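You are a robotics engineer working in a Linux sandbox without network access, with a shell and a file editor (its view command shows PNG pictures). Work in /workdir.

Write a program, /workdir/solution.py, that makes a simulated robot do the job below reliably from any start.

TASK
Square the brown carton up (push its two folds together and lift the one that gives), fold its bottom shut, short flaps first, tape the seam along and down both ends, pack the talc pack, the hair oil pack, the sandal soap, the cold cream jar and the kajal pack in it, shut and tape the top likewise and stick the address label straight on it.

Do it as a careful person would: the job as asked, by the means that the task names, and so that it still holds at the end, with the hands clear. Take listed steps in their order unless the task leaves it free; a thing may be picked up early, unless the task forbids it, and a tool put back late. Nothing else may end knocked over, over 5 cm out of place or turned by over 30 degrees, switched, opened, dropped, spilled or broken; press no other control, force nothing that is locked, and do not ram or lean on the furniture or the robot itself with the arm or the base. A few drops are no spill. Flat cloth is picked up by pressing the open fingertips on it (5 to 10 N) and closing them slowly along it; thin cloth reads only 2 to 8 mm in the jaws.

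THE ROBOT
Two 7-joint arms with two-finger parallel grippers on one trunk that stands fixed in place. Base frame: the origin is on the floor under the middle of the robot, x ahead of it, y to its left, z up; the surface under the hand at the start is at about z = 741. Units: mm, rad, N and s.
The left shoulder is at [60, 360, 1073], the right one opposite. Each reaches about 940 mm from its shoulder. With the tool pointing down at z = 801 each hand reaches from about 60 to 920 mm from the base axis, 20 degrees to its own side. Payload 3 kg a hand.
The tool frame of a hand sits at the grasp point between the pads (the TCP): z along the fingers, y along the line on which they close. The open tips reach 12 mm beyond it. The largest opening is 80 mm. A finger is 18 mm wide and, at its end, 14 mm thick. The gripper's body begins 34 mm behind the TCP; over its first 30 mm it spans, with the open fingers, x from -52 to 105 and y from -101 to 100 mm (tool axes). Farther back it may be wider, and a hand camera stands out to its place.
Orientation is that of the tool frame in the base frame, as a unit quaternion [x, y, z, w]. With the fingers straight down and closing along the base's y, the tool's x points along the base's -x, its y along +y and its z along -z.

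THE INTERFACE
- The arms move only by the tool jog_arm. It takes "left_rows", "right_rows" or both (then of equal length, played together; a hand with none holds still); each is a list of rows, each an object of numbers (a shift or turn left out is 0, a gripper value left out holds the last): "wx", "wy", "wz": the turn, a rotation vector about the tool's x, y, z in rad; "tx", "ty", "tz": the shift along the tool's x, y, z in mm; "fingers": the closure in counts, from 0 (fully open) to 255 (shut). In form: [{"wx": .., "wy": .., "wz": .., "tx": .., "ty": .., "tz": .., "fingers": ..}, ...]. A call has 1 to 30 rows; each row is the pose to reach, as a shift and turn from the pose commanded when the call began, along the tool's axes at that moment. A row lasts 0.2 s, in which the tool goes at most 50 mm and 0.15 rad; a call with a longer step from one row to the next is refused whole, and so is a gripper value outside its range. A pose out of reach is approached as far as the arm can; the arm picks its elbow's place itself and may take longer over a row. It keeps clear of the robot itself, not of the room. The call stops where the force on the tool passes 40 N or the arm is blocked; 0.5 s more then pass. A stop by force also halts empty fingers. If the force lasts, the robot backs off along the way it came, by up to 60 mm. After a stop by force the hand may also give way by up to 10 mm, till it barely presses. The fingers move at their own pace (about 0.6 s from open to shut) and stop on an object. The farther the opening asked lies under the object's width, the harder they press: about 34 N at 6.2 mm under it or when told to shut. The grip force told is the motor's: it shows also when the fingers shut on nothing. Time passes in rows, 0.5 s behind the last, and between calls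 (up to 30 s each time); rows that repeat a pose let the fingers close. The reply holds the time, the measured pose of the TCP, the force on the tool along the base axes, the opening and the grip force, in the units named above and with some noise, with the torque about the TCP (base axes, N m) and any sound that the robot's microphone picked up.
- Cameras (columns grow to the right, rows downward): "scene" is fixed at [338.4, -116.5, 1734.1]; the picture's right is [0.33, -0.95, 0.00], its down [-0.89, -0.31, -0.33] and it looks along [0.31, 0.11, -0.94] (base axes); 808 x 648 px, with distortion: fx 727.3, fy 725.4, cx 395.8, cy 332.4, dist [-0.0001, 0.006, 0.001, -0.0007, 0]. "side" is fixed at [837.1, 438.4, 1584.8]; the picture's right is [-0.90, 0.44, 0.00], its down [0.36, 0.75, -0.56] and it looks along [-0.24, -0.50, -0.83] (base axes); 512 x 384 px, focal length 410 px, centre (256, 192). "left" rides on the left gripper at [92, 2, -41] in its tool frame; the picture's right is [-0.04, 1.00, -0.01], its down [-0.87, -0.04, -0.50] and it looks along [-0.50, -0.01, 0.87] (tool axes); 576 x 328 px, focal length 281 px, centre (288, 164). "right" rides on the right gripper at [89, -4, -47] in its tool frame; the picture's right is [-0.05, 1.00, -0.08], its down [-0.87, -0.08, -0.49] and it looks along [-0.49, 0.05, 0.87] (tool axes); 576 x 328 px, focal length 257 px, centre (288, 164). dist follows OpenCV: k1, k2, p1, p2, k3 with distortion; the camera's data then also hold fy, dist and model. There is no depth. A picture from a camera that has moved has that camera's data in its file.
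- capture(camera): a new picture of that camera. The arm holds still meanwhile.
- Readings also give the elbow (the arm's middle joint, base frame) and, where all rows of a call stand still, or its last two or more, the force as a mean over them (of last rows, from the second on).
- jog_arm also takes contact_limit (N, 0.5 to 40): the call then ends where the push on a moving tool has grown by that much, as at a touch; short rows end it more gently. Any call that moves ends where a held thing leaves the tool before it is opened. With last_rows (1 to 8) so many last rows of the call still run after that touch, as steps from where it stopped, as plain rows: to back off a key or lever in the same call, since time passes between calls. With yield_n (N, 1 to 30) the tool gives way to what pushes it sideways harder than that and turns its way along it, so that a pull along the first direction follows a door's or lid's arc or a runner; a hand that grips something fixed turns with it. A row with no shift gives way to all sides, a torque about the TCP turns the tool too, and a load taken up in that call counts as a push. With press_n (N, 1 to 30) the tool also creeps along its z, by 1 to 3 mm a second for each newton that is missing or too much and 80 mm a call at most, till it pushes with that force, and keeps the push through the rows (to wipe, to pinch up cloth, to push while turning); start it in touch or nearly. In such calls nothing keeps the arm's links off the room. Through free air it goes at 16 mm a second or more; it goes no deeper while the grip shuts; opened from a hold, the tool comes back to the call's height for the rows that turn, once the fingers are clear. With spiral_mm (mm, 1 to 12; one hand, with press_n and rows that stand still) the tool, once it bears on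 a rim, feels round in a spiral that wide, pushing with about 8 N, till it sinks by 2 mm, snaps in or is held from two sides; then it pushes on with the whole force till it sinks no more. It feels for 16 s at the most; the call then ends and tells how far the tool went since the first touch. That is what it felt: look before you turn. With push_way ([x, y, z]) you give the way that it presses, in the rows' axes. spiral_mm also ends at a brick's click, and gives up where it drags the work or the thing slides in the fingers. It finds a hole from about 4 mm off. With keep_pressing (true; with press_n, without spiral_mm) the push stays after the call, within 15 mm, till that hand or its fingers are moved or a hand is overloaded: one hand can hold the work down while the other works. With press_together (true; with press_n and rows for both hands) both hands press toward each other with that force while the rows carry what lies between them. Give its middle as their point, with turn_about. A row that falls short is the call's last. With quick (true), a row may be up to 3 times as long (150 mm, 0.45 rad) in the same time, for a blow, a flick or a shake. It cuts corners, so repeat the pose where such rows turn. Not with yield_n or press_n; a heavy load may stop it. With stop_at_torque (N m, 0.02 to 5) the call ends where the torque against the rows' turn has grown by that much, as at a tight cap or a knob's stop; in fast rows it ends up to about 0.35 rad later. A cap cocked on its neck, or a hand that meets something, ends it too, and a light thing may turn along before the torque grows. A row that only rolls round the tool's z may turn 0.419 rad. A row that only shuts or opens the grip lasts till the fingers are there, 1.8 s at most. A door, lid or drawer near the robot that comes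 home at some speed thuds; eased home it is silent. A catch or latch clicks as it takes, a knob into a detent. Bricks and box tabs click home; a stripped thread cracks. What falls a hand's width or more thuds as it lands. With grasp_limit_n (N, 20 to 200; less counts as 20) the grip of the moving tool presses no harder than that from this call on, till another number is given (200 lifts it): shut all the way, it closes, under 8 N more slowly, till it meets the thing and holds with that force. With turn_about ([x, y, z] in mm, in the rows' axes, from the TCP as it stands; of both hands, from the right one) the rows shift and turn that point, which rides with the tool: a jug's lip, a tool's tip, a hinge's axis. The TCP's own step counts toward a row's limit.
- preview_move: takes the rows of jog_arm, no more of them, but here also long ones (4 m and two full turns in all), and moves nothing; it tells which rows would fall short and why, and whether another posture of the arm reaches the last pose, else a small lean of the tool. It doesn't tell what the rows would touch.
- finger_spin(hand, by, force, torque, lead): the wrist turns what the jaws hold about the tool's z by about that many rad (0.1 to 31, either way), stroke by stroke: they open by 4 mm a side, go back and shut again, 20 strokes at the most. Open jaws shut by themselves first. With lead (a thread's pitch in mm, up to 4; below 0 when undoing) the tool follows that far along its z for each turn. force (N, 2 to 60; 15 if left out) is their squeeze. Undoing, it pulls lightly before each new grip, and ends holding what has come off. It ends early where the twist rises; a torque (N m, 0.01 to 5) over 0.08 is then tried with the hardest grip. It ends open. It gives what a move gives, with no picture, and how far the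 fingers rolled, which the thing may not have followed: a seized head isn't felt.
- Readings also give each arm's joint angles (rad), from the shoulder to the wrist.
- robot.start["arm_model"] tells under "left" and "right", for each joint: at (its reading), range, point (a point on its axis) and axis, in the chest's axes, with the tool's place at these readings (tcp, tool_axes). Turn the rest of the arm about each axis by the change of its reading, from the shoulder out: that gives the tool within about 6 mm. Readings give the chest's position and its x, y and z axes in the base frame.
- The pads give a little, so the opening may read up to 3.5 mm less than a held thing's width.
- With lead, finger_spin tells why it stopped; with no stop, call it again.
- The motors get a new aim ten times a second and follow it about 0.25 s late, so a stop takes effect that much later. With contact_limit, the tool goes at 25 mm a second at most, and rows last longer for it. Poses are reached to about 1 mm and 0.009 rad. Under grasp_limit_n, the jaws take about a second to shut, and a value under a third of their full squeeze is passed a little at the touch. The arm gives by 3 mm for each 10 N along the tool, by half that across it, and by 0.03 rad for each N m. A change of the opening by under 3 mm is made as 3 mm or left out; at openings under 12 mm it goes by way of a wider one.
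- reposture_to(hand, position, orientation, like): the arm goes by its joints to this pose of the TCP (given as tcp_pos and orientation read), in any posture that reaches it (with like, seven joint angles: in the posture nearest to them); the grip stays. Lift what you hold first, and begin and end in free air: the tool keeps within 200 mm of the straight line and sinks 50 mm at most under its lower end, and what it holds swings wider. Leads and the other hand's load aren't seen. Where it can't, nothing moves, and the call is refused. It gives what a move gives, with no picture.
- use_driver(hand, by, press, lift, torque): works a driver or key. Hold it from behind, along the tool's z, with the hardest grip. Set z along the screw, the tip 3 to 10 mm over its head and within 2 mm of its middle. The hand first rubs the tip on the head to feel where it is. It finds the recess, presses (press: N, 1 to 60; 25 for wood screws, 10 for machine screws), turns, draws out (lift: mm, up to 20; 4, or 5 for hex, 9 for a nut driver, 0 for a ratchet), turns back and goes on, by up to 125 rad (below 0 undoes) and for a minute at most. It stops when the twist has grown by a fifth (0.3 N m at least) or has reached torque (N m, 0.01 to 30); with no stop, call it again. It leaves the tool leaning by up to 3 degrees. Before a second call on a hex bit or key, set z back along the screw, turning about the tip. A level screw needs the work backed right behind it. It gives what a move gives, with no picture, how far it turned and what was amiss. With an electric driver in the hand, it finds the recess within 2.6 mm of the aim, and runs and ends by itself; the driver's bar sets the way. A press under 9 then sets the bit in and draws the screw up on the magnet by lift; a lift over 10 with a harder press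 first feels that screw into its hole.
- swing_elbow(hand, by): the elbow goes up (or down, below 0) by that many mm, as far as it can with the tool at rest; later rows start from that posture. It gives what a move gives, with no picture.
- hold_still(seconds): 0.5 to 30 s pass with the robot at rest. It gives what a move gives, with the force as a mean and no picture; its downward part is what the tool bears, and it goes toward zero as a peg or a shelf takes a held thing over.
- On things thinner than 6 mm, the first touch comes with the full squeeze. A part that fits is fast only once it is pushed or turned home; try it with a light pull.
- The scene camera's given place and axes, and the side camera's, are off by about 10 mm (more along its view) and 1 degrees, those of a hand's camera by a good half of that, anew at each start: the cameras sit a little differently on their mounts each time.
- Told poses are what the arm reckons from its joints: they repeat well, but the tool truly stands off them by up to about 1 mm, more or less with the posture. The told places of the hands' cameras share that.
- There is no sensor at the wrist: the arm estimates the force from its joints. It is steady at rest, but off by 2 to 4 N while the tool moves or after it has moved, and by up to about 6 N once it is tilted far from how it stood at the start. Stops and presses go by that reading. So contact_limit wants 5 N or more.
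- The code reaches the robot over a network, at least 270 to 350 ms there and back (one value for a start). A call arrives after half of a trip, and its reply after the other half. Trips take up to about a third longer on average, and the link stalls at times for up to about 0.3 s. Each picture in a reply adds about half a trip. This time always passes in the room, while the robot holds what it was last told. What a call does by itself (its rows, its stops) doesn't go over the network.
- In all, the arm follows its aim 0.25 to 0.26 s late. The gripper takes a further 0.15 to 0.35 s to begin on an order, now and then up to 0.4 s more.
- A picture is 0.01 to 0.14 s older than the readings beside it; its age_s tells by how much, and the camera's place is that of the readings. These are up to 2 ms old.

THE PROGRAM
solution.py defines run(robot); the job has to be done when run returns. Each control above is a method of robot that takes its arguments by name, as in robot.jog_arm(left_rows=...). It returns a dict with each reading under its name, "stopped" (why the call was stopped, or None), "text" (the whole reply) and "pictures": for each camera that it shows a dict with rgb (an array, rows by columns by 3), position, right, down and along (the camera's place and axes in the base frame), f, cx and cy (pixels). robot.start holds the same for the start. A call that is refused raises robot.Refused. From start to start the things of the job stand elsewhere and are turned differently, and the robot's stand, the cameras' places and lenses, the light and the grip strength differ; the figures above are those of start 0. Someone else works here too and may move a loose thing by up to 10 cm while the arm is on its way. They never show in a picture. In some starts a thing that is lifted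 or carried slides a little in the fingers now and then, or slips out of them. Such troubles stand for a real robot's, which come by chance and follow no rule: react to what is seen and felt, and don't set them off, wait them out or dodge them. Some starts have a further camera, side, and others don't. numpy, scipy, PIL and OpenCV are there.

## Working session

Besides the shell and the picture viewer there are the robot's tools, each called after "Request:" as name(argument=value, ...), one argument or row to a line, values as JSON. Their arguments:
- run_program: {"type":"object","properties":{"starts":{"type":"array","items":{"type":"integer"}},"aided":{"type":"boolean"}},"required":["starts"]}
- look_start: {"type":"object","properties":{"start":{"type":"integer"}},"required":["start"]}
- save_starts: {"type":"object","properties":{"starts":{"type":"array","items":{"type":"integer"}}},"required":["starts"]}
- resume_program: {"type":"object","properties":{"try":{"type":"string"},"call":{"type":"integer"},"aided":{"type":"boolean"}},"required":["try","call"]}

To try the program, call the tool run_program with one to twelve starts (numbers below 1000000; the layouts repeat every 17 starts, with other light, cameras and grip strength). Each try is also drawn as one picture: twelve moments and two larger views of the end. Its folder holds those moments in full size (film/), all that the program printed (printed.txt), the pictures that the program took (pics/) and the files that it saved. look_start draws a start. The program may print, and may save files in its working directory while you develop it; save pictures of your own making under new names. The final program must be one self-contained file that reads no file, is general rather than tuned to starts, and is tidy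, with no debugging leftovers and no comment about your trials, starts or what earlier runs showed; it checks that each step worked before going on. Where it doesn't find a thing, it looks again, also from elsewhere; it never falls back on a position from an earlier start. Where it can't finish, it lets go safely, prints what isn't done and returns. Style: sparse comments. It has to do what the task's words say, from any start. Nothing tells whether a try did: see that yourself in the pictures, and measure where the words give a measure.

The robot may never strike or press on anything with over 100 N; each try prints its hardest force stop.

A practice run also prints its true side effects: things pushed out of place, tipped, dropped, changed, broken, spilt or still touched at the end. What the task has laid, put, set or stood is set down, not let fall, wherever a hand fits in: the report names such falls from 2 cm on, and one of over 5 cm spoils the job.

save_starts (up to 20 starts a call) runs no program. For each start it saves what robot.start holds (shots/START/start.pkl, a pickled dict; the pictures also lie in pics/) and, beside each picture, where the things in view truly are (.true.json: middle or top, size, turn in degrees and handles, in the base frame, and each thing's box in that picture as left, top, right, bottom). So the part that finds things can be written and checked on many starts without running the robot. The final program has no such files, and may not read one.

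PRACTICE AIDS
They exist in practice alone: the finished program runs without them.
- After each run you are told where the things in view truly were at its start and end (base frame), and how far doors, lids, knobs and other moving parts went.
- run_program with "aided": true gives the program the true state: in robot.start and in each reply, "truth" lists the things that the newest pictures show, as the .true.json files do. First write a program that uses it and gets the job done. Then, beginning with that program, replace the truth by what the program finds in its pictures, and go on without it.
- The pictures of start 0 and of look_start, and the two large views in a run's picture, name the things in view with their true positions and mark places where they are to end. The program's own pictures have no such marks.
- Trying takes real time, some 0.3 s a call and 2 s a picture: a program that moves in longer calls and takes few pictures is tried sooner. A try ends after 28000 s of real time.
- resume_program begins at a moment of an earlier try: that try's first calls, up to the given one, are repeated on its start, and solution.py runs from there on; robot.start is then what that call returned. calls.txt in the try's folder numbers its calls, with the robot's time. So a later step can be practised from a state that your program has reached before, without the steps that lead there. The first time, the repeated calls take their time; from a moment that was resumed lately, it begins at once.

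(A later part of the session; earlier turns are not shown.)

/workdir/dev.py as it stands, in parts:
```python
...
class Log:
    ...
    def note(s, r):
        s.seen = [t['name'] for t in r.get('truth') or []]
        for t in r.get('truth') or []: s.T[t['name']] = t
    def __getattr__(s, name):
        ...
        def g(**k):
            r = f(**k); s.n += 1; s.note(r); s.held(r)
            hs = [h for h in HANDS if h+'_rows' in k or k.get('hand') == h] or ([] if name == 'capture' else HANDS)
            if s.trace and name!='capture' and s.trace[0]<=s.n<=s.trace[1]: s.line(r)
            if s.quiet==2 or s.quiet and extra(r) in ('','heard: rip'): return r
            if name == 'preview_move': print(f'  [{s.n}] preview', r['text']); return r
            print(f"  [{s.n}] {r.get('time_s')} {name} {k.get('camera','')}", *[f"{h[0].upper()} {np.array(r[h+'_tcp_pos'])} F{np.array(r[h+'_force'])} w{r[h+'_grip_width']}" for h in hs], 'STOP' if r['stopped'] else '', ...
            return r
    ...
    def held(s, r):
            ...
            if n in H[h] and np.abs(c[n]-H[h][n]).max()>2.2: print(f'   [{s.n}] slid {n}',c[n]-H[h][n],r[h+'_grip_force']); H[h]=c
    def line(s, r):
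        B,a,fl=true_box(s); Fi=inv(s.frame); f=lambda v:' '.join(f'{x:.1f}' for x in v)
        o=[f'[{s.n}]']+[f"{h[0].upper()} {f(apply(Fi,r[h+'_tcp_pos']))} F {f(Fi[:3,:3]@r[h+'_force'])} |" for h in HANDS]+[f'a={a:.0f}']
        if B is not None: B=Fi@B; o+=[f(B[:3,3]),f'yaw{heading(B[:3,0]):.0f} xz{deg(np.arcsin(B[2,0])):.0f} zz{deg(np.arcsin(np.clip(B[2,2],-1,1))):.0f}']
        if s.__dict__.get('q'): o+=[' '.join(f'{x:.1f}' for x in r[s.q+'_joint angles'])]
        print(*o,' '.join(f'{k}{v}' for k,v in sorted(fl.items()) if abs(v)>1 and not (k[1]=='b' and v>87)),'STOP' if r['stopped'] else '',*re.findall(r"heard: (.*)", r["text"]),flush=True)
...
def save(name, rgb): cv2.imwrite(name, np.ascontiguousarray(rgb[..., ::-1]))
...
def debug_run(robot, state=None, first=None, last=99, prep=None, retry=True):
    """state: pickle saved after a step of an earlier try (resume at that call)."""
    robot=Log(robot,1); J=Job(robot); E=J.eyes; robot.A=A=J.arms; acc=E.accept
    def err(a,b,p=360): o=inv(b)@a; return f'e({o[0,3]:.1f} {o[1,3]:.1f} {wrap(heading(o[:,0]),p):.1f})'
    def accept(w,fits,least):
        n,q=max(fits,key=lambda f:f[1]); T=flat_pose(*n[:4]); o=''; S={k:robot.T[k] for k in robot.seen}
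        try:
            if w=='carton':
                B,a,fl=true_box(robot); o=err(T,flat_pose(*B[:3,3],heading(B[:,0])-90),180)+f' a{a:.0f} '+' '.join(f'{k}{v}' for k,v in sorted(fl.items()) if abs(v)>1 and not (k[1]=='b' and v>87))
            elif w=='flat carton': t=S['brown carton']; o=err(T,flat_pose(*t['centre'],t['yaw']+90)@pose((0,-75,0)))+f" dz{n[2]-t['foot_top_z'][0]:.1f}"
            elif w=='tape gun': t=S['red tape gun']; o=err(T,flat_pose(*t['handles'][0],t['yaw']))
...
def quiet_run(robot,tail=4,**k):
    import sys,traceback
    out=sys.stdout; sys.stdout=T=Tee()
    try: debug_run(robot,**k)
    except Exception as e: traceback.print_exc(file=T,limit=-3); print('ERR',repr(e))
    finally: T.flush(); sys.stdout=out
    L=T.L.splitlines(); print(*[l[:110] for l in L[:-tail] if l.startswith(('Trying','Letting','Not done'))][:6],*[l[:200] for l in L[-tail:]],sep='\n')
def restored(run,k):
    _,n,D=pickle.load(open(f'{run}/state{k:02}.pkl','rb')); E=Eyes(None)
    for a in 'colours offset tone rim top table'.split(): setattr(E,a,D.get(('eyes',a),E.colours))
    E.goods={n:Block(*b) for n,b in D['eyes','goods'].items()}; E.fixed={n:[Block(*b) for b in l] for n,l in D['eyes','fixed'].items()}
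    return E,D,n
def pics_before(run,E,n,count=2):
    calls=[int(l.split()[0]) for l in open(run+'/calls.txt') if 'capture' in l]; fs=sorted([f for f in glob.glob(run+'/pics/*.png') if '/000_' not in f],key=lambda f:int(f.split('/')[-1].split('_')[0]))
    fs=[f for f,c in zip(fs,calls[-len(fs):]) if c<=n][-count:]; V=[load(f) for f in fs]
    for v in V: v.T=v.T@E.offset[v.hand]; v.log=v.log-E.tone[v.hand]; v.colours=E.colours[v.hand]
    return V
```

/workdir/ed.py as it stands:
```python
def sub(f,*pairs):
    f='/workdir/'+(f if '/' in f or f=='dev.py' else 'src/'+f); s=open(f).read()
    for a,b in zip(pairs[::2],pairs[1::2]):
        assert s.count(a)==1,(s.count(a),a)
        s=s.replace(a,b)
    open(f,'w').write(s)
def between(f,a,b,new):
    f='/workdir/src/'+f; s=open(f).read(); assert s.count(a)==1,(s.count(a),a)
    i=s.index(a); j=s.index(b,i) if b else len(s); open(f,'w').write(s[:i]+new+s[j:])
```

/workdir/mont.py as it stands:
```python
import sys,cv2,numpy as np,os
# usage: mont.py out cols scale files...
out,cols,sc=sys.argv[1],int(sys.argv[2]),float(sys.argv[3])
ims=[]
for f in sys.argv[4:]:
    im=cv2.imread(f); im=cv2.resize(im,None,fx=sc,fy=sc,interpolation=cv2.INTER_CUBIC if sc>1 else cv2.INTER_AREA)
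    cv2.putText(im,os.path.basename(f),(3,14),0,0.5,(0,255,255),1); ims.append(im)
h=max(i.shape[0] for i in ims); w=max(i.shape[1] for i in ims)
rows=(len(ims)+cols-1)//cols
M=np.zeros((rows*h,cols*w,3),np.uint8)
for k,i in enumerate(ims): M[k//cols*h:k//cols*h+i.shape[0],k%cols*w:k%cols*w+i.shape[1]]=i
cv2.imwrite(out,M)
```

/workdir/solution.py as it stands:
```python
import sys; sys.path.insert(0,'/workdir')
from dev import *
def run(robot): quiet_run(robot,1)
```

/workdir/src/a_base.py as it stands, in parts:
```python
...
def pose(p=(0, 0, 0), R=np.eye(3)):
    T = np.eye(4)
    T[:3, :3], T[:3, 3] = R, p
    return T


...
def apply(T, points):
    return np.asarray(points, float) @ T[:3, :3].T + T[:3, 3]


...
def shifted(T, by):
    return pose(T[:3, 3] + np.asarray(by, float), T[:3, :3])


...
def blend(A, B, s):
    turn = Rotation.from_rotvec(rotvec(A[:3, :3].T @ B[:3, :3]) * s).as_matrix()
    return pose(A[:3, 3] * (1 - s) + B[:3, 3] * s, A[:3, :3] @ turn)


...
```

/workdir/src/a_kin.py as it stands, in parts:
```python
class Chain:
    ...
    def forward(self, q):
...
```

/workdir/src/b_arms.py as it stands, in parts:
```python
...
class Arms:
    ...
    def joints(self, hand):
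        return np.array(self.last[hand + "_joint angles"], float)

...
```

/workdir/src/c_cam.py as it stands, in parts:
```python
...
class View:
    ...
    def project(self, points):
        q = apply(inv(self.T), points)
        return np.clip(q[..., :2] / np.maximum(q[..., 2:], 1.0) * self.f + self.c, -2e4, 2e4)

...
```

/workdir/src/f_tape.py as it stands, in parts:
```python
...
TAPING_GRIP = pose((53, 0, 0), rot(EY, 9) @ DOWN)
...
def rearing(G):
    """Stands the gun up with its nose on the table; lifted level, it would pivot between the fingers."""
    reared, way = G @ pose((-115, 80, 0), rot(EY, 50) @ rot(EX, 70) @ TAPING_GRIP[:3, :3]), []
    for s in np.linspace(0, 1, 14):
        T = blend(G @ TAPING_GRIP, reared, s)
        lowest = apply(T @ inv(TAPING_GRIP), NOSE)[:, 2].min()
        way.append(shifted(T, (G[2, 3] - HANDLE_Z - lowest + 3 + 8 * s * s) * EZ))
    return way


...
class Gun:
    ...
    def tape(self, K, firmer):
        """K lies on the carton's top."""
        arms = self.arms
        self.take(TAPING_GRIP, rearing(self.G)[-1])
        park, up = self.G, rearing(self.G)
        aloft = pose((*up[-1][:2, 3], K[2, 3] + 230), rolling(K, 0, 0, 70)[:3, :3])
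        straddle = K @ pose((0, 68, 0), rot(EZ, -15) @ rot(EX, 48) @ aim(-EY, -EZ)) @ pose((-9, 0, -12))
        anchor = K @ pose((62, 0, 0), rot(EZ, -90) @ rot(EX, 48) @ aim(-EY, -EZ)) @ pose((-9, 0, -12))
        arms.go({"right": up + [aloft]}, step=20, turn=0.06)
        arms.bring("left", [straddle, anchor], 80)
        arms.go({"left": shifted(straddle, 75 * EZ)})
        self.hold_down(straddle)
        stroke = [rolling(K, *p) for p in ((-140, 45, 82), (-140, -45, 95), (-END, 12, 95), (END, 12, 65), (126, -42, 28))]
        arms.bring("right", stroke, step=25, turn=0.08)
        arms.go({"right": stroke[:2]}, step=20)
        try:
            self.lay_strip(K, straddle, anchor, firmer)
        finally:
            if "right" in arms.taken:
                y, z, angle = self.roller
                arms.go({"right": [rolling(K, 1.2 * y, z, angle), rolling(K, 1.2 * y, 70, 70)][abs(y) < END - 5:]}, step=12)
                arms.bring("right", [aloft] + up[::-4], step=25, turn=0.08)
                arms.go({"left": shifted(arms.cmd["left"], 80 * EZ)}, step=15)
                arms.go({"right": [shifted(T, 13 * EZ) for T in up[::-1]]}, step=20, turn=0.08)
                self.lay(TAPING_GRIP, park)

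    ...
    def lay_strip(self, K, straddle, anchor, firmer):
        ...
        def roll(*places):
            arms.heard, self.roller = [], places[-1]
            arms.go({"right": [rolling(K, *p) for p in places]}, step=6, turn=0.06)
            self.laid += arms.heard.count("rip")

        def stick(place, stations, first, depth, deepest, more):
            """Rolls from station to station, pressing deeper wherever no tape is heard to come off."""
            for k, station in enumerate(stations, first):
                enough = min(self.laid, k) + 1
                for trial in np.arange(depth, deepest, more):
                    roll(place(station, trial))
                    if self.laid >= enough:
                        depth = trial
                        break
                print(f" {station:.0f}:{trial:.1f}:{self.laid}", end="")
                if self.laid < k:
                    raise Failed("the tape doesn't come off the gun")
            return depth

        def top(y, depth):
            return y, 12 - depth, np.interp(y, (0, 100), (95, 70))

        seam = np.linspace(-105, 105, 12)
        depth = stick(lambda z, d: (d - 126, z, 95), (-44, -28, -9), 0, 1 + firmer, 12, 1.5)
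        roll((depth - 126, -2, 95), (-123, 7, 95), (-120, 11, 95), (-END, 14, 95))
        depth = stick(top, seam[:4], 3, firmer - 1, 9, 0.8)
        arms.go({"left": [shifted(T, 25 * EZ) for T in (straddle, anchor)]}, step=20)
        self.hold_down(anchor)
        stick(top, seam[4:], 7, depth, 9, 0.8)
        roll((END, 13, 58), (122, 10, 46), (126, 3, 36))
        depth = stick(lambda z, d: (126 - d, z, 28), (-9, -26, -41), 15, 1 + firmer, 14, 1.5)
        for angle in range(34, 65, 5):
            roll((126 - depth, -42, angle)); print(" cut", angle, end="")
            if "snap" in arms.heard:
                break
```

Request:
run_program(
  starts=[170,171,172,174,176],
  aided=true,
)

```text
start 170: the program ran to its end; ended at 467 s after 196 calls; force stops 0; side effects: parcel back bottom is still touched; parcel gun is still touched; picture: runs/086_start170/film.png
truly, at the start (base frame, mm): brown carton middle [653.0, -157.0, 743.0], turned -77.0 degrees; talc pack middle [709.0, 51.0, 756.0], turned -160.0 degrees; brown carton inside top [612.0, -167.0, 820.0], turned -77.0 degrees; hair oil pack middle [850.0, 19.0, 759.0], turned 152.0 degrees; sandal soap middle [587.0, 30.0, 754.0], turned -2.0 degrees; cold cream jar middle [589.0, 223.0, 757.0], turned 78.0 degrees; kajal pack middle [625.0, 121.0, 751.0], turned 98.0 degrees; address label middle [821.0, 178.0, 816.0], turned -95.0 degrees; brown carton back bottom flap middle [603.0, -323.0, 752.0], turned to 0.0 degrees (shut 90.0, open 0.0); brown carton back wall middle [687.0, -303.0, 752.0], turned to 178.0 degrees (shut 90.0, open 0.0); brown carton front bottom flap middle [569.0, -177.0, 743.0], turned to 0.0 degrees (shut 90.0, open 0.0); brown carton back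 top flap middle [771.0, -284.0, 752.0], turned to 0.0 degrees (shut 90.0, open 0.0); brown carton left bottom flap middle [565.0, -142.0, 750.0], turned to 0.0 degrees (shut 90.0, open 0.0); label feeder middle [847.0, 176.0, 779.0], turned -95.0 degrees; brown carton left wall middle [645.0, -123.0, 750.0], turned to 2.0 degrees (shut 90.0, open 0.0); brown carton front top flap middle [737.0, -138.0, 743.0], turned to 0.0 degrees (shut 90.0, open 0.0)
truly, at the end (base frame, mm): brown carton middle [633.0, -354.0, 865.0], turned -9.0 degrees; talc pack middle [709.0, 51.0, 756.0], turned -160.0 degrees; brown carton inside top [645.0, -278.0, 907.0], turned -9.0 degrees; hair oil pack middle [850.0, 19.0, 759.0], turned 152.0 degrees; sandal soap middle [587.0, 30.0, 754.0], turned -2.0 degrees; cold cream jar middle [589.0, 223.0, 757.0], turned 78.0 degrees; kajal pack middle [625.0, 121.0, 751.0], turned 98.0 degrees; address label middle [821.0, 178.0, 816.0], turned -95.0 degrees; brown carton back bottom flap middle [652.0, -240.0, 913.0], turned to 90.3 degrees (shut 90.0, open 0.0); brown carton back wall middle [658.0, -202.0, 865.0], turned to 90.2 degrees (shut 90.0, open 0.0); red tape gun middle [473.0, -250.0, 1010.0], turned -9.0 degrees; brown carton left bottom flap middle [573.0, -267.0, 910.0], turned to 90.0 degrees (shut 90.0, open 0.0); brown carton right bottom flap middle [718.0, -290.0, 909.0], turned to 90.0 degrees (shut 90.0, open 0.0); brown carton front bottom flap middle [639.0, -316.0, 913.0], turned to 90.3 degrees (shut 90.0, open 0.0); brown carton left wall middle [535.0, -261.0, 865.0], turned to 89.8 degrees (shut 90.0, open 0.0); brown carton right wall middle [756.0, -295.0, 865.0], turned to 89.8 degrees (shut 90.0, open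 0.0)
truly, parts that move: brown carton back bottom flap turns from 90 (shut) to 0 (open) degrees: 0 at the start, 0 to 90.3 on the way, 90.3 at the end; brown carton back wall turns from 90 (shut) to 0 (open) degrees: 178 at the start, 47.7 to 178 on the way, 90.2 at the end; brown carton front bottom flap turns from 90 (shut) to 0 (open) degrees: 0 at the start, 0 to 90.3 on the way, 90.3 at the end; brown carton back top flap turns from 90 (shut) to 0 (open) degrees: 0 at the start, 0 to 0.7 on the way, 0.2 at the end; brown carton left bottom flap turns from 90 (shut) to 0 (open) degrees: 0 at the start, 0 to 101.8 on the way, 90 at the end; brown carton left wall turns from 90 (shut) to 0 (open) degrees: 2 at the start, 2 to 132.3 on the way, 89.8 at the end; brown carton front top flap turns from 90 (shut) to 0 (open) degrees: 0 at the start, 0 to 0.6 on the way, 0.6 at the end; brown carton left top flap turns from 90 (shut) to 0 (open) degrees: 0 at the start, 0 to 0 on the way, 0 at the end
ERR TypeError('slice indices must be integers or None or have an __index__ method')

start 171: the program ran to its end; ended at 826 s after 367 calls; force stops 0; side effects: parcel back bottom is still touched; parcel gun is still touched; picture: runs/086_start171/film.png
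truly, at the start (base frame, mm): brown carton middle [730.0, -171.0, 732.0], turned -84.0 degrees; talc pack middle [906.0, -96.0, 745.0], turned -91.0 degrees; brown carton inside top [688.0, -176.0, 809.0], turned -84.0 degrees; hair oil pack middle [843.0, 7.0, 748.0], turned 5.0 degrees; sandal soap middle [692.0, -9.0, 744.0], turned -82.0 degrees; cold cream jar middle [642.0, 178.0, 748.0], turned 56.0 degrees; kajal pack middle [582.0, 21.0, 740.0], turned -159.0 degrees; address label middle [830.0, 134.0, 805.0], turned -91.0 degrees; brown carton back bottom flap middle [661.0, -329.0, 741.0], turned to 0.0 degrees (shut 90.0, open 0.0); brown carton front bottom flap middle [644.0, -180.0, 732.0], turned to 0.0 degrees (shut 90.0, open 0.0); brown carton back wall middle [747.0, -320.0, 741.0], turned to 178.0 degrees (shut 90.0, open 0.0); brown carton left bottom flap middle [644.0, -145.0, 739.0], turned to 0.0 degrees (shut 90.0, open 0.0); brown carton left wall middle [726.0, -136.0, 739.0], turned to 2.0 degrees (shut 90.0, open 0.0); brown carton back top flap middle [832.0, -310.0, 741.0], turned to 0.0 degrees (shut 90.0, open 0.0); brown carton front top flap middle [816.0, -161.0, 732.0], turned to 0.0 degrees (shut 90.0, open 0.0); brown carton left top flap middle [808.0, -127.0, 739.0], turned to 0.0 degrees (shut 90.0, open 0.0)
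truly, at the end (base frame, mm): brown carton middle [631.0, -354.0, 854.0], turned -9.0 degrees; talc pack middle [821.0, -101.0, 745.0], turned -96.0 degrees; brown carton inside top [643.0, -278.0, 896.0], turned -9.0 degrees; hair oil pack middle [843.0, 7.0, 748.0], turned 5.0 degrees; sandal soap middle [698.0, 16.0, 744.0], turned 0.0 degrees; cold cream jar middle [642.0, 178.0, 748.0], turned 56.0 degrees; kajal pack middle [582.0, 21.0, 740.0], turned -159.0 degrees; address label middle [830.0, 134.0, 805.0], turned -91.0 degrees; brown carton back bottom flap middle [650.0, -240.0, 902.0], turned to 90.3 degrees (shut 90.0, open 0.0); brown carton back wall middle [656.0, -202.0, 854.0], turned to 90.2 degrees (shut 90.0, open 0.0); red tape gun middle [471.0, -251.0, 1001.0], turned -9.0 degrees; brown carton left bottom flap middle [571.0, -267.0, 899.0], turned to 90.0 degrees (shut 90.0, open 0.0); brown carton right bottom flap middle [716.0, -290.0, 898.0], turned to 90.0 degrees (shut 90.0, open 0.0); brown carton front bottom flap middle [637.0, -316.0, 902.0], turned to 90.3 degrees (shut 90.0, open 0.0); brown carton left wall middle [533.0, -260.0, 854.0], turned to 89.8 degrees (shut 90.0, open 0.0); brown carton right wall middle [754.0, -295.0, 854.0], turned to 89.8 degrees (shut 90.0, open 0.0)
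truly, parts that move: brown carton back bottom flap turns from 90 (shut) to 0 (open) degrees: 0 at the start, 0 to 90.3 on the way, 90.3 at the end; brown carton front bottom flap turns from 90 (shut) to 0 (open) degrees: 0 at the start, 0 to 90.3 on the way, 90.3 at the end; brown carton back wall turns from 90 (shut) to 0 (open) degrees: 178 at the start, 48 to 178 on the way, 90.2 at the end; brown carton left bottom flap turns from 90 (shut) to 0 (open) degrees: 0 at the start, 0 to 99.2 on the way, 90 at the end; brown carton left wall turns from 90 (shut) to 0 (open) degrees: 2 at the start, 2 to 132 on the way, 89.8 at the end; brown carton back top flap turns from 90 (shut) to 0 (open) degrees: 0 at the start, 0 to 0.3 on the way, 0.3 at the end; brown carton front top flap turns from 90 (shut) to 0 (open) degrees: 0 at the start, 0 to 0.6 on the way, 0.6 at the end; brown carton left top flap turns from 90 (shut) to 0 (open) degrees: 0 at the start, 0 to 0 on the way, 0 at the end
Trying to square the carton up: the goods can't be moved off the place for the carton.
ERR TypeError('slice indices must be integers or None or have an __index__ method')

start 172: the program ran to its end; ended at 628 s after 268 calls; force stops 0; side effects: none; picture: runs/086_start172/film.png
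truly, at the start (base frame, mm): brown carton middle [727.0, -17.0, 732.0], turned -100.0 degrees; talc pack middle [886.0, 201.0, 744.0], turned -164.0 degrees; brown carton inside top [685.0, -10.0, 809.0], turned -100.0 degrees; hair oil pack middle [556.0, 155.0, 747.0], turned -70.0 degrees; sandal soap middle [542.0, 331.0, 743.0], turned 0.0 degrees; cold cream jar middle [632.0, 384.0, 748.0], turned 25.0 degrees; kajal pack middle [672.0, 253.0, 740.0], turned 150.0 degrees; address label middle [774.0, 313.0, 805.0], turned -83.0 degrees; brown carton back bottom flap middle [616.0, -150.0, 741.0], turned to 0.0 degrees (shut 90.0, open 0.0); brown carton front bottom flap middle [642.0, -3.0, 732.0], turned to 0.0 degrees (shut 90.0, open 0.0); brown carton right bottom flap middle [614.0, -185.0, 735.0], turned to -0.0 degrees (shut 90.0, open 0.0); brown carton left bottom flap middle [652.0, 31.0, 739.0], turned to 0.0 degrees (shut 90.0, open 0.0); brown carton back wall middle [701.0, -165.0, 741.0], turned to 178.0 degrees (shut 90.0, open 0.0); brown carton right wall middle [695.0, -200.0, 735.0], turned to 2.0 degrees (shut 90.0, open 0.0); brown carton left wall middle [733.0, 17.0, 739.0], turned to 2.0 degrees (shut 90.0, open 0.0); label feeder middle [800.0, 316.0, 768.0], turned -83.0 degrees
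truly, at the end (base frame, mm): brown carton middle [632.0, -320.0, 854.0], turned -9.0 degrees; talc pack middle [886.0, 201.0, 744.0], turned -164.0 degrees; brown carton inside top [644.0, -245.0, 896.0], turned -9.0 degrees; hair oil pack middle [556.0, 155.0, 747.0], turned -70.0 degrees; sandal soap middle [542.0, 331.0, 743.0], turned 0.0 degrees; cold cream jar middle [632.0, 384.0, 748.0], turned 25.0 degrees; kajal pack middle [672.0, 253.0, 740.0], turned 150.0 degrees; address label middle [774.0, 313.0, 805.0], turned -83.0 degrees; brown carton front bottom flap middle [637.0, -293.0, 929.0], turned to 45.8 degrees (shut 90.0, open 0.0); brown carton left bottom flap middle [572.0, -233.0, 901.0], turned to 87.0 degrees (shut 90.0, open 0.0); brown carton left wall middle [534.0, -227.0, 854.0], turned to 89.4 degrees (shut 90.0, open 0.0); red tape gun middle [618.0, -437.0, 757.0], turned 15.0 degrees; brown carton front top flap middle [632.0, -320.0, 768.0], turned to 0.2 degrees (shut 90.0, open 0.0); brown carton back bottom flap middle [653.0, -196.0, 929.0], turned to 45.8 degrees (shut 90.0, open 0.0); brown carton right bottom flap middle [718.0, -256.0, 901.0], turned to 87.0 degrees (shut 90.0, open 0.0); brown carton left top flap middle [534.0, -227.0, 772.0], turned to 0.0 degrees (shut 90.0, open 0.0)
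truly, parts that move: brown carton back bottom flap turns from 90 (shut) to 0 (open) degrees: 0 at the start, 0 to 87.8 on the way, 45.8 at the end; brown carton front bottom flap turns from 90 (shut) to 0 (open) degrees: 0 at the start, 0 to 87.9 on the way, 45.8 at the end; brown carton right bottom flap turns from 90 (shut) to 0 (open) degrees: -0 at the start, -0 to 103.6 on the way, 87 at the end; brown carton left bottom flap turns from 90 (shut) to 0 (open) degrees: 0 at the start, 0 to 102.5 on the way, 87 at the end; brown carton back wall turns from 90 (shut) to 0 (open) degrees: 178 at the start, 47.9 to 178 on the way, 90.6 at the end; brown carton right wall turns from 90 (shut) to 0 (open) degrees: 2 at the start, 2 to 132.1 on the way, 89.4 at the end; brown carton left wall turns from 90 (shut) to 0 (open) degrees: 2 at the start, 2 to 99.2 on the way, 89.4 at the end; brown carton left top flap turns from 90 (shut) to 0 (open) degrees: 0 at the start, 0 to 0 on the way, 0 at the end
Trying to tape the bottom: a move was stopped: stopped in row 16 (right hand): the arm was blocked (hand on so
Letting go: a move was stopped: stopped in row 2 (right hand): the arm was blocked; the commanded pose is now 
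Trying to tape the bottom: the tape gun isn't seen.
Trying to tape the bottom: the tape gun isn't seen.
Trying to tape the bottom: the tape gun isn't seen.
Not done: tape the bottom; turn the carton over; spread the long flaps; turn the carton round; spread the shor
END 628.2 478

start 174: the program ran to its end; ended at 555 s after 240 calls; force stops 0; side effects: none; picture: runs/086_start174/film.png
truly, at the start (base frame, mm): brown carton middle [670.0, -121.0, 737.0], turned -79.0 degrees; talc pack middle [907.0, 118.0, 749.0], turned -110.0 degrees; brown carton inside top [628.0, -128.0, 813.0], turned -79.0 degrees; hair oil pack middle [716.0, 118.0, 752.0], turned 161.0 degrees; sandal soap middle [595.0, 196.0, 748.0], turned 97.0 degrees; cold cream jar middle [675.0, 288.0, 751.0], turned -22.0 degrees; kajal pack middle [595.0, 92.0, 745.0], turned -94.0 degrees; address label middle [817.0, 278.0, 810.0], turned -76.0 degrees; brown carton back bottom flap middle [613.0, -284.0, 746.0], turned to 0.0 degrees (shut 90.0, open 0.0); brown carton back wall middle [698.0, -268.0, 746.0], turned to 178.0 degrees (shut 90.0, open 0.0); brown carton front bottom flap middle [585.0, -137.0, 737.0], turned to 0.0 degrees (shut 90.0, open 0.0); brown carton back top flap middle [782.0, -252.0, 746.0], turned to 0.0 degrees (shut 90.0, open 0.0); brown carton left bottom flap middle [582.0, -101.0, 743.0], turned to 0.0 degrees (shut 90.0, open 0.0); brown carton left wall middle [663.0, -86.0, 743.0], turned to 2.0 degrees (shut 90.0, open 0.0); brown carton front top flap middle [755.0, -104.0, 737.0], turned to 0.0 degrees (shut 90.0, open 0.0); red tape gun middle [817.0, -490.0, 764.0], turned 57.0 degrees
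truly, at the end (base frame, mm): brown carton middle [644.0, -333.0, 859.0], turned -4.0 degrees; talc pack middle [907.0, 118.0, 749.0], turned -110.0 degrees; brown carton inside top [649.0, -257.0, 901.0], turned -4.0 degrees; hair oil pack middle [716.0, 118.0, 752.0], turned 161.0 degrees; sandal soap middle [595.0, 196.0, 748.0], turned 97.0 degrees; cold cream jar middle [675.0, 288.0, 751.0], turned -22.0 degrees; kajal pack middle [595.0, 92.0, 745.0], turned -94.0 degrees; address label middle [817.0, 278.0, 810.0], turned -76.0 degrees; brown carton front bottom flap middle [646.0, -306.0, 934.0], turned to 44.9 degrees (shut 90.0, open 0.0); brown carton left bottom flap middle [576.0, -251.0, 906.0], turned to 86.5 degrees (shut 90.0, open 0.0); brown carton left wall middle [538.0, -248.0, 859.0], turned to 89.9 degrees (shut 90.0, open 0.0); brown carton back bottom flap middle [653.0, -207.0, 934.0], turned to 44.3 degrees (shut 90.0, open 0.0); brown carton front top flap middle [644.0, -333.0, 773.0], turned to 0.3 degrees (shut 90.0, open 0.0); red tape gun middle [704.0, -494.0, 762.0], turned -74.0 degrees; brown carton left top flap middle [538.0, -248.0, 777.0], turned to 0.0 degrees (shut 90.0, open 0.0); brown carton right bottom flap middle [723.0, -262.0, 906.0], turned to 86.4 degrees (shut 90.0, open 0.0)
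truly, parts that move: brown carton back bottom flap turns from 90 (shut) to 0 (open) degrees: 0 at the start, 0 to 87.7 on the way, 44.3 at the end; brown carton back wall turns from 90 (shut) to 0 (open) degrees: 178 at the start, 48.1 to 178 on the way, 90.1 at the end; brown carton front bottom flap turns from 90 (shut) to 0 (open) degrees: 0 at the start, 0 to 87.9 on the way, 44.9 at the end; brown carton back top flap turns from 90 (shut) to 0 (open) degrees: 0 at the start, 0 to 0.9 on the way, 0.9 at the end; brown carton left bottom flap turns from 90 (shut) to 0 (open) degrees: 0 at the start, 0 to 100.3 on the way, 86.5 at the end; brown carton left wall turns from 90 (shut) to 0 (open) degrees: 2 at the start, 2 to 131.9 on the way, 89.9 at the end; brown carton front top flap turns from 90 (shut) to 0 (open) degrees: 0 at the start, 0 to 0.3 on the way, 0.3 at the end; brown carton left top flap turns from 90 (shut) to 0 (open) degrees: 0 at the start, 0 to 0 on the way, 0 at the end
Trying to tape the bottom: a move was stopped: stopped in row 23 (right hand): the arm was blocked; the comman
Trying to tape the bottom: a move was stopped: stopped in row 23 (right hand): the arm was blocked; the comman
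Trying to tape the bottom: a move was stopped: stopped in row 24 (right hand): the arm was blocked; the comman
Letting go: a move was stopped: stopped in row 2 (right hand): the arm was blocked (hand on something outside)
Trying to tape the bottom: the tape gun isn't seen.
Not done: tape the bottom; turn the carton over; spread the long flaps; turn the carton round; spread the shor
END 554.4 479

start 176: the program ran to its end; ended at 485 s after 215 calls; force stops 0; side effects: parcel back bottom is still touched; parcel front bottom is still touched; parcel gun is still touched; picture: runs/086_start176/film.png
truly, at the start (base frame, mm): brown carton middle [712.0, -253.0, 750.0], turned -102.0 degrees; talc pack middle [635.0, -51.0, 763.0], turned 162.0 degrees; brown carton inside top [671.0, -244.0, 826.0], turned -102.0 degrees; hair oil pack middle [575.0, 127.0, 766.0], turned 88.0 degrees; sandal soap middle [745.0, 47.0, 761.0], turned -21.0 degrees; cold cream jar middle [652.0, 172.0, 766.0], turned -170.0 degrees; kajal pack middle [853.0, -47.0, 758.0], turned 43.0 degrees; address label middle [857.0, 103.0, 823.0], turned -79.0 degrees; brown carton back bottom flap middle [597.0, -382.0, 759.0], turned to 0.0 degrees (shut 90.0, open 0.0); brown carton front bottom flap middle [628.0, -235.0, 750.0], turned to 0.0 degrees (shut 90.0, open 0.0); brown carton left bottom flap middle [639.0, -202.0, 756.0], turned to 0.0 degrees (shut 90.0, open 0.0); brown carton back wall middle [682.0, -400.0, 759.0], turned to 178.0 degrees (shut 90.0, open 0.0); brown carton left wall middle [719.0, -218.0, 756.0], turned to 2.0 degrees (shut 90.0, open 0.0); brown carton back top flap middle [766.0, -417.0, 759.0], turned to 0.0 degrees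 (shut 90.0, open 0.0); brown carton front top flap middle [797.0, -270.0, 750.0], turned to 0.0 degrees (shut 90.0, open 0.0); brown carton left top flap middle [800.0, -235.0, 756.0], turned to 0.0 degrees (shut 90.0, open 0.0)
truly, at the end (base frame, mm): brown carton middle [631.0, -353.0, 872.0], turned -9.0 degrees; talc pack middle [600.0, 261.0, 763.0], turned -155.0 degrees; brown carton inside top [643.0, -277.0, 914.0], turned -9.0 degrees; hair oil pack middle [575.0, 127.0, 766.0], turned 88.0 degrees; sandal soap middle [745.0, 47.0, 761.0], turned -21.0 degrees; cold cream jar middle [652.0, 172.0, 766.0], turned -170.0 degrees; kajal pack middle [639.0, 0.0, 758.0], turned 0.0 degrees; address label middle [857.0, 103.0, 823.0], turned -79.0 degrees; brown carton left bottom flap middle [571.0, -265.0, 916.0], turned to 90.0 degrees (shut 90.0, open 0.0); red tape gun middle [820.0, -304.0, 1031.0], turned 124.0 degrees; brown carton left wall middle [533.0, -259.0, 872.0], turned to 89.9 degrees (shut 90.0, open 0.0); brown carton front bottom flap middle [637.0, -315.0, 920.0], turned to 90.3 degrees (shut 90.0, open 0.0); brown carton back bottom flap middle [649.0, -238.0, 920.0], turned to 90.3 degrees (shut 90.0, open 0.0); brown carton back wall middle [655.0, -201.0, 872.0], turned to 90.1 degrees (shut 90.0, open 0.0); brown carton right bottom flap middle [716.0, -288.0, 916.0], turned to 90.0 degrees (shut 90.0, open 0.0); brown carton left top flap middle [533.0, -259.0, 789.0], turned to 0.0 degrees (shut 90.0, open 0.0)
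truly, parts that move: brown carton back bottom flap turns from 90 (shut) to 0 (open) degrees: 0 at the start, 0 to 90.3 on the way, 90.3 at the end; brown carton front bottom flap turns from 90 (shut) to 0 (open) degrees: 0 at the start, 0 to 90.3 on the way, 90.3 at the end; brown carton left bottom flap turns from 90 (shut) to 0 (open) degrees: 0 at the start, 0 to 99.6 on the way, 90 at the end; brown carton back wall turns from 90 (shut) to 0 (open) degrees: 178 at the start, 47.9 to 178 on the way, 90.1 at the end; brown carton left wall turns from 90 (shut) to 0 (open) degrees: 2 at the start, 2 to 132.1 on the way, 89.9 at the end; brown carton back top flap turns from 90 (shut) to 0 (open) degrees: 0 at the start, 0 to 0.3 on the way, 0.3 at the end; brown carton front top flap turns from 90 (shut) to 0 (open) degrees: 0 at the start, 0 to 0.1 on the way, 0.1 at the end; brown carton left top flap turns from 90 (shut) to 0 (open) degrees: 0 at the start, 0 to 0 on the way, 0 at the end
ERR TypeError('slice indices must be integers or None or have an __index__ method')
```

```bash
cd /workdir && cat > lg.sh <<'E'
#!/bin/bash
# lg.sh run from-step to-step [lines]
sed -n "/== $2 /,/== $3 /p" runs/$1/log.txt | grep -v "^    [a-z~^ ]\|^Trace\|^dev\.\|^ERR\|File \"\|: touch$" | sed 's/STOP stopped in row/row/; s/the force on the tool passed its limit at//; s/(the readings are from.*//; s/; the commanded pose.*//; s/red tape gun/gun/; s/  */ /g' | cut -c1-${W:-190} | head -n ${4:-30}
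E
for s in 170 171 176 172 174; do echo "## $s"; ./lg.sh 086_start$s 1 2 | grep slid; ./lg.sh 086_start$s 5 6 11 | tail -n +4; done; ./lg.sh 086_start171 2 3 16
```

```text
## 170
 hold 17 [-1.5 0.8 23.9]
 -44:5.5:1 -28:7.0:2 -9:8.5:3 -105:1.4:4 -86:1.4:5 -67:1.4:6 -48:1.4:7 hold 14 [-2.9 3.4 20.5]
 -29:1.4:8 -10:1.4:9 10:1.4:10 29:1.4:11 48:1.4:12 67:1.4:13 86:1.4:14 105:1.4:15 -9:5.5:16 [189] slid gun [-2.3 -1.1 0.2 -1. 0.8 0.3] 22.2
 -26:7.0:17 -41:8.5:18 [193] slid gun [ 0.3 -1. -0.4 -0.4 2.3 -0.1] 22.3
 cut 34 cut 39 cut 44 [196] 467.0 jog_arm R [ 434.3 -245.6 1031.9] F[-8.4 1.7 -1.5] w22.8 heard: snap
 cut 49 !! job:67 tape:78
TypeError: slice indices must be integers or None or have an __index__ method
## 171
 hold 17 [ 0.9 -3.5 23.4]
 -44:5.5:1 -28:7.0:2 -9:7.0:3 -105:3.8:4 -86:3.8:5 -67:3.8:6 -48:3.8:7 hold 17 [-2.1 -3.2 23.5]
 -29:3.8:8 -10:3.8:9 10:3.8:10 29:3.8:11 48:3.8:12 67:3.8:13 86:3.8:14 105:3.8:15 -9:5.5:16 [361] slid gun [-1.8 -1.6 -0.4 -1. 2.5 -0.3] 23.8
 -26:7.0:17 -41:8.5:18 cut 34 cut 39 cut 44 [367] 825.5 jog_arm R [ 432.6 -245.3 1021.4] F[-7.2 0.5 -2.2] w22.7 heard: snap
 cut 49 !! job:67 tape:78
TypeError: slice indices must be integers or None or have an __index__ method
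## 176
 [40] slid gun [ 0. 0. 4.5 -0.6 0.1 -4.5] 20.7
 [42] slid gun [-0.5 0.2 -3.4 -0.6 0.1 5.2] 20.8
 [190] slid gun [-1.3 0.3 3.5 -0.7 0.3 1.1] 21.4
 hold 17 [ 1.9 -0.5 21.8]
 [205] slid gun [ 1. 0.2 0.2 -0.3 -2.5 -0.2] 21.0
 -44:11.5:0 -28:11.5:0 !! job:67 tape:78

During handling of the above exception, another exception occurred:

TypeError: slice indices must be integers or None or have an __index__ method
## 172
 [39] slid gun [-0.2 0.9 4.8 -1. 0.2 -3.2] 20.0
 [41] slid gun [-0.8 -0.8 -2.7 0.2 0.2 5.1] 20.0
 [147] slid gun [-0.5 0.1 2.3 -1.2 -0.1 -0.9] 19.9
 [147] 373.7 jog_arm R [ 617.9 -606. 862.9] F[-2.4 -1.1 -4.2] w22.0 STOP the right wrist leant on something, up to 45 N | hardest press of base, trunk or arm so far: 42 N | stopped in row 16
 !! job:67 tape:66 arms:117
Trying to tape the bottom: a move was stopped: stopped in row 16 (right hand): the arm was blocked (hand on something outside)
 [148] 378.1 jog_arm L [ 430.1 519.4 1065.4] F[0.6 0.7 0.2] w80.1 the right wrist leant on something, up to 37 N | hardest press of base, trunk or arm so far: 42 N
 [149] 379.2 jog_arm R [ 616.7 -605.7 864. ] F[-3.6 1.1 -2.6] w22.0 STOP the right wrist leant on something, up to 13 N | hardest press of base, trunk or arm so far: 42 N | stopped in row 2 
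Letting go: a move was stopped: stopped in row 2 (right hand): the arm was blocked
== 5 tape the bottom [149] 379s real 326
## 174
 [154] 369.4 jog_arm R [ 568.5 -634.8 899.4] F[ 2.2 0.6 -4.9] w22.0 STOP the right wrist leant on something, up to 10 N | stopped in row 23 (right hand): the arm was blocked
 !! job:67 tape:66 arms:117
Trying to tape the bottom: a move was stopped: stopped in row 23 (right hand): the arm was blocked
 [155] 373.3 jog_arm L [ 429.7 519.8 1070.2] F[-1.4 0.3 1.9] w79.9 the right wrist leant on something, up to 12 N
== 5 tape the bottom [163] 392s real 339
 [167] see carton 643 -279 82 [174 0 44 90 47 89] q90 e(0.4 0.8 0.2) a90 bb44 fb45 lb87 rb87
 [169] see tape gun 653 -690 6 [0] q97 e(1.5 -0.7 1.0)
 [174] 417.1 jog_arm R [ 571.9 -636.1 896.8] F[ 0.8 -1.3 -6.7] w22.0 STOP the right wrist leant on something, up to 24 N | stopped in row 23 (right hand): the arm was blocked
== 2 square the carton up [44] 91s real 69
 [47] see flat carton 738 -245 6 [-1] q95 e(0.2 0.8 0.2) dz1.9
 [54] see flat carton 676 -312 6 [0] q97 e(-0.0 1.1 0.2) dz1.9
 [57] see sandal soap 692 -6 98 [74 48 27] q100 e(-3.1 0.1 -0.2)
 [70] see talc pack 905 -96 89 [102 50 29] q100 e(0.1 -1.1 0.1)
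 drawn to [828. -73.9]
 [75] see talc pack 862 -82 89 [103 50 29] q100 e(-0.4 -1.0 0.4)
 [79] see talc pack 863 -82 90 [103 51 30] q100 e(0.2 0.4 0.5)
 drawn to [828.2 -72.6]
 [84] see talc pack 836 -74 88 [103 51 30] q100 e(0.1 0.3 0.5)
 [88] see talc pack 836 -74 88 [103 51 29] q100 e(-0.3 -0.2 0.4)
 drawn to [819. -84.1]
 [93] see talc pack 824 -82 88 [103 50 29] q100 e(0.2 -0.4 0.3)
 [97] see talc pack 826 -81 89 [102 51 30] q97 e(-0.6 1.9 0.7)
 drawn to [ 852. -188.4]
 [102] see talc pack 852 -184 88 [102 51 29] q97 e(-0.2 1.7 0.2)
```

```bash
cd /workdir && python mont.py v/a.png 2 0.8 runs/086_start172/pics/000_scene.png runs/086_start174/pics/000_scene.png
```

```text
(no output)
```

View /workdir/v/a.png

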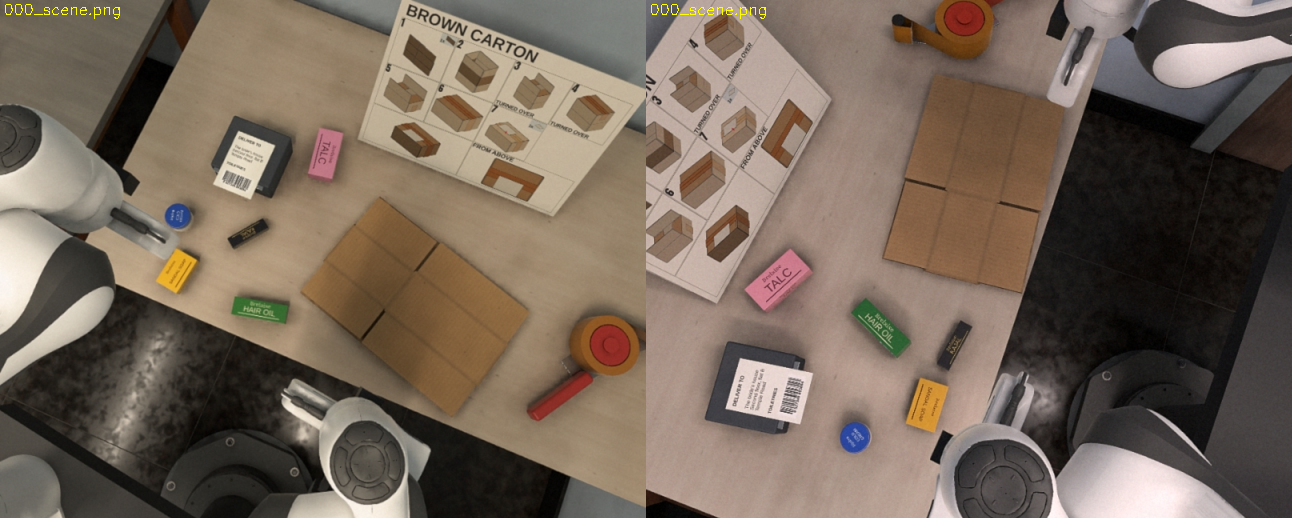

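```bash
cd /workdir && python - <<'E'
from dev import *
rows=[]
for s in (172,174,170,173):
    run=f'runs/084_start{s}'; E,D,n=restored(run,1)
    V=[v for v in pics_before(run,E,n,11) if v.hand=='right']
    ims=[]
    for v in (V[0],V[-1]):
        im=v.rgb.copy()
        for x in range(300,1100,100):
            for y in (-700,-800,-900):
                p=np.int32(v.project(np.array([x,y,E.table]))); cv2.circle(im,tuple(p),2,(255,255,0) if y==-800 else (0,255,255),-1)
        ims.append(im)
    rows.append(np.hstack(ims)); print(s,E.rim[:,0,1].min())
save('v/a.png',cv2.resize(np.vstack(rows),None,fx=.85,fy=.85,interpolation=cv2.INTER_AREA))
E
```

```text
172 -708.0
174 -780.0
170 -852.0
173 -856.0
```

View /workdir/v/a.png

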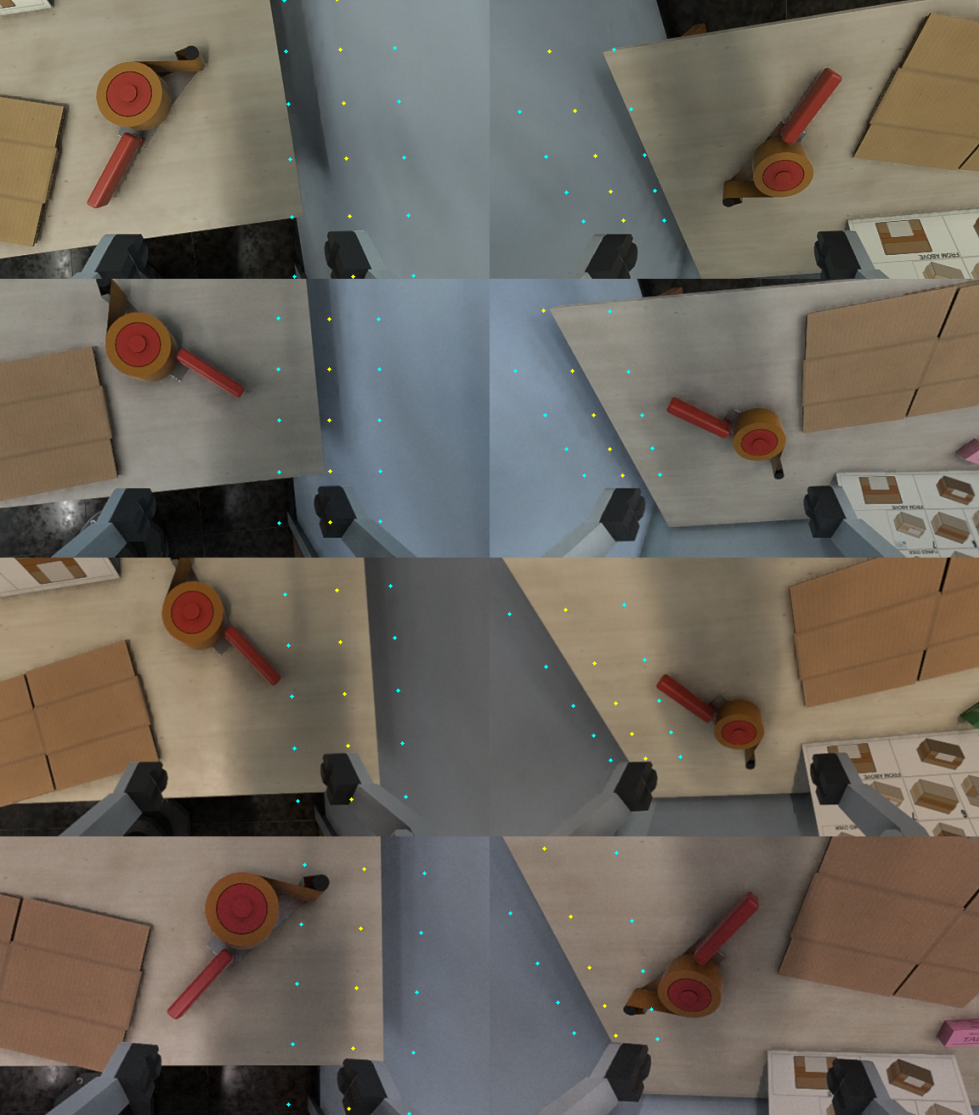

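```bash
cd /workdir; python - <<'E'
from ed import *
sub('f_tape.py','[abs(y) < END - 5:]','[int(abs(y) < END - 5):]','''    reared, way = G @ pose((-115, 80, 0), rot(EY, 50) @ rot(EX, 70) @ TAPING_GRIP[:3, :3]), []
    for s in np.linspace(0, 1, 14):
        T = blend(G @ TAPING_GRIP, reared, s)
''','''    reared, way = G @ pose((-60, 0, 0), rot(EY, 50) @ rot(EX, 70) @ TAPING_GRIP[:3, :3]), []
    for s in np.linspace(0, 1, 14):
        T = shifted(blend(G @ TAPING_GRIP, reared, s), 200 * s * (2 - s) * EY)
''','''(-44, -28, -9), 0, 1 + firmer, 12, 1.5)''','''(-44, -28, -9), 0, 1 + firmer, 24, 1.5)''','15, 1 + firmer, 14, 1.5)','15, 1 + firmer, 20, 1.5)',
'''                    roll(place(station, trial))
''','''                    roll(place(station, trial)); k in (0, 2, 15, 17) and print(f" ({trial:.0f} {100 * arms.last['right_ft_torque'][1]:.0f})", end="")
''')
sub('dev.py',"s.note(r); s.held(r)\n","s.note(r); s.held(r); s.wallgap(name,k,r)\n",
"    def line(s, r):",'''    def wallgap(s, name, k, r):
        A=s.__dict__.get('A'); E=s.__dict__.get('E')
        if A is None or E.rim is None or not ('right_rows' in k or k.get('hand')=='right'): return
        q0,q1=A.joints('right'),np.array(r['right_joint angles']); y=0
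        for u in np.linspace(0,1,9) if name=='reposture_to' else [1]:
            T,P,_=A.chain['right'].forward(q0+u*(q1-q0)); y=min(y,apply(T,HAND)[:,1].min(),P[:,1].min()-70)
        if y<E.rim[:,0,1].min()-55: print(f'   [{s.n}] near wall {name} {y-E.rim[:,0,1].min():.0f}')
    def line(s, r):''',"E=J.eyes; robot.A=","robot.E=E=J.eyes; robot.A=")
E
grep "== 5" runs/086_start17[26]/log.txt | head -9; cat > res.sh <<'E'
#!/bin/bash
# res.sh run step [last] [tail]: writes the stub that resumes there
printf "import sys; sys.path.insert(0,'/workdir')\nfrom dev import *\ndef run(robot): quiet_run(robot,${4:-1},state='/workdir/runs/$1/state%02d.pkl',last=${3:-99})\n" $2 > solution.py
grep -m1 "== $2 " runs/$1/log.txt
E
chmod +x res.sh; ./res.sh 086_start176 5 5
```

```text
runs/086_start172/log.txt:== 5 tape the bottom [126] 324s real 282
runs/086_start172/log.txt:== 5 tape the bottom [149] 379s real 326
runs/086_start172/log.txt:== 5 tape the bottom [194] 473s real 387
runs/086_start172/log.txt:== 5 tape the bottom [231] 550s real 430
runs/086_start176/log.txt:== 5 tape the bottom [169] 394s real 339
== 5 tape the bottom [169] 394s real 339
```

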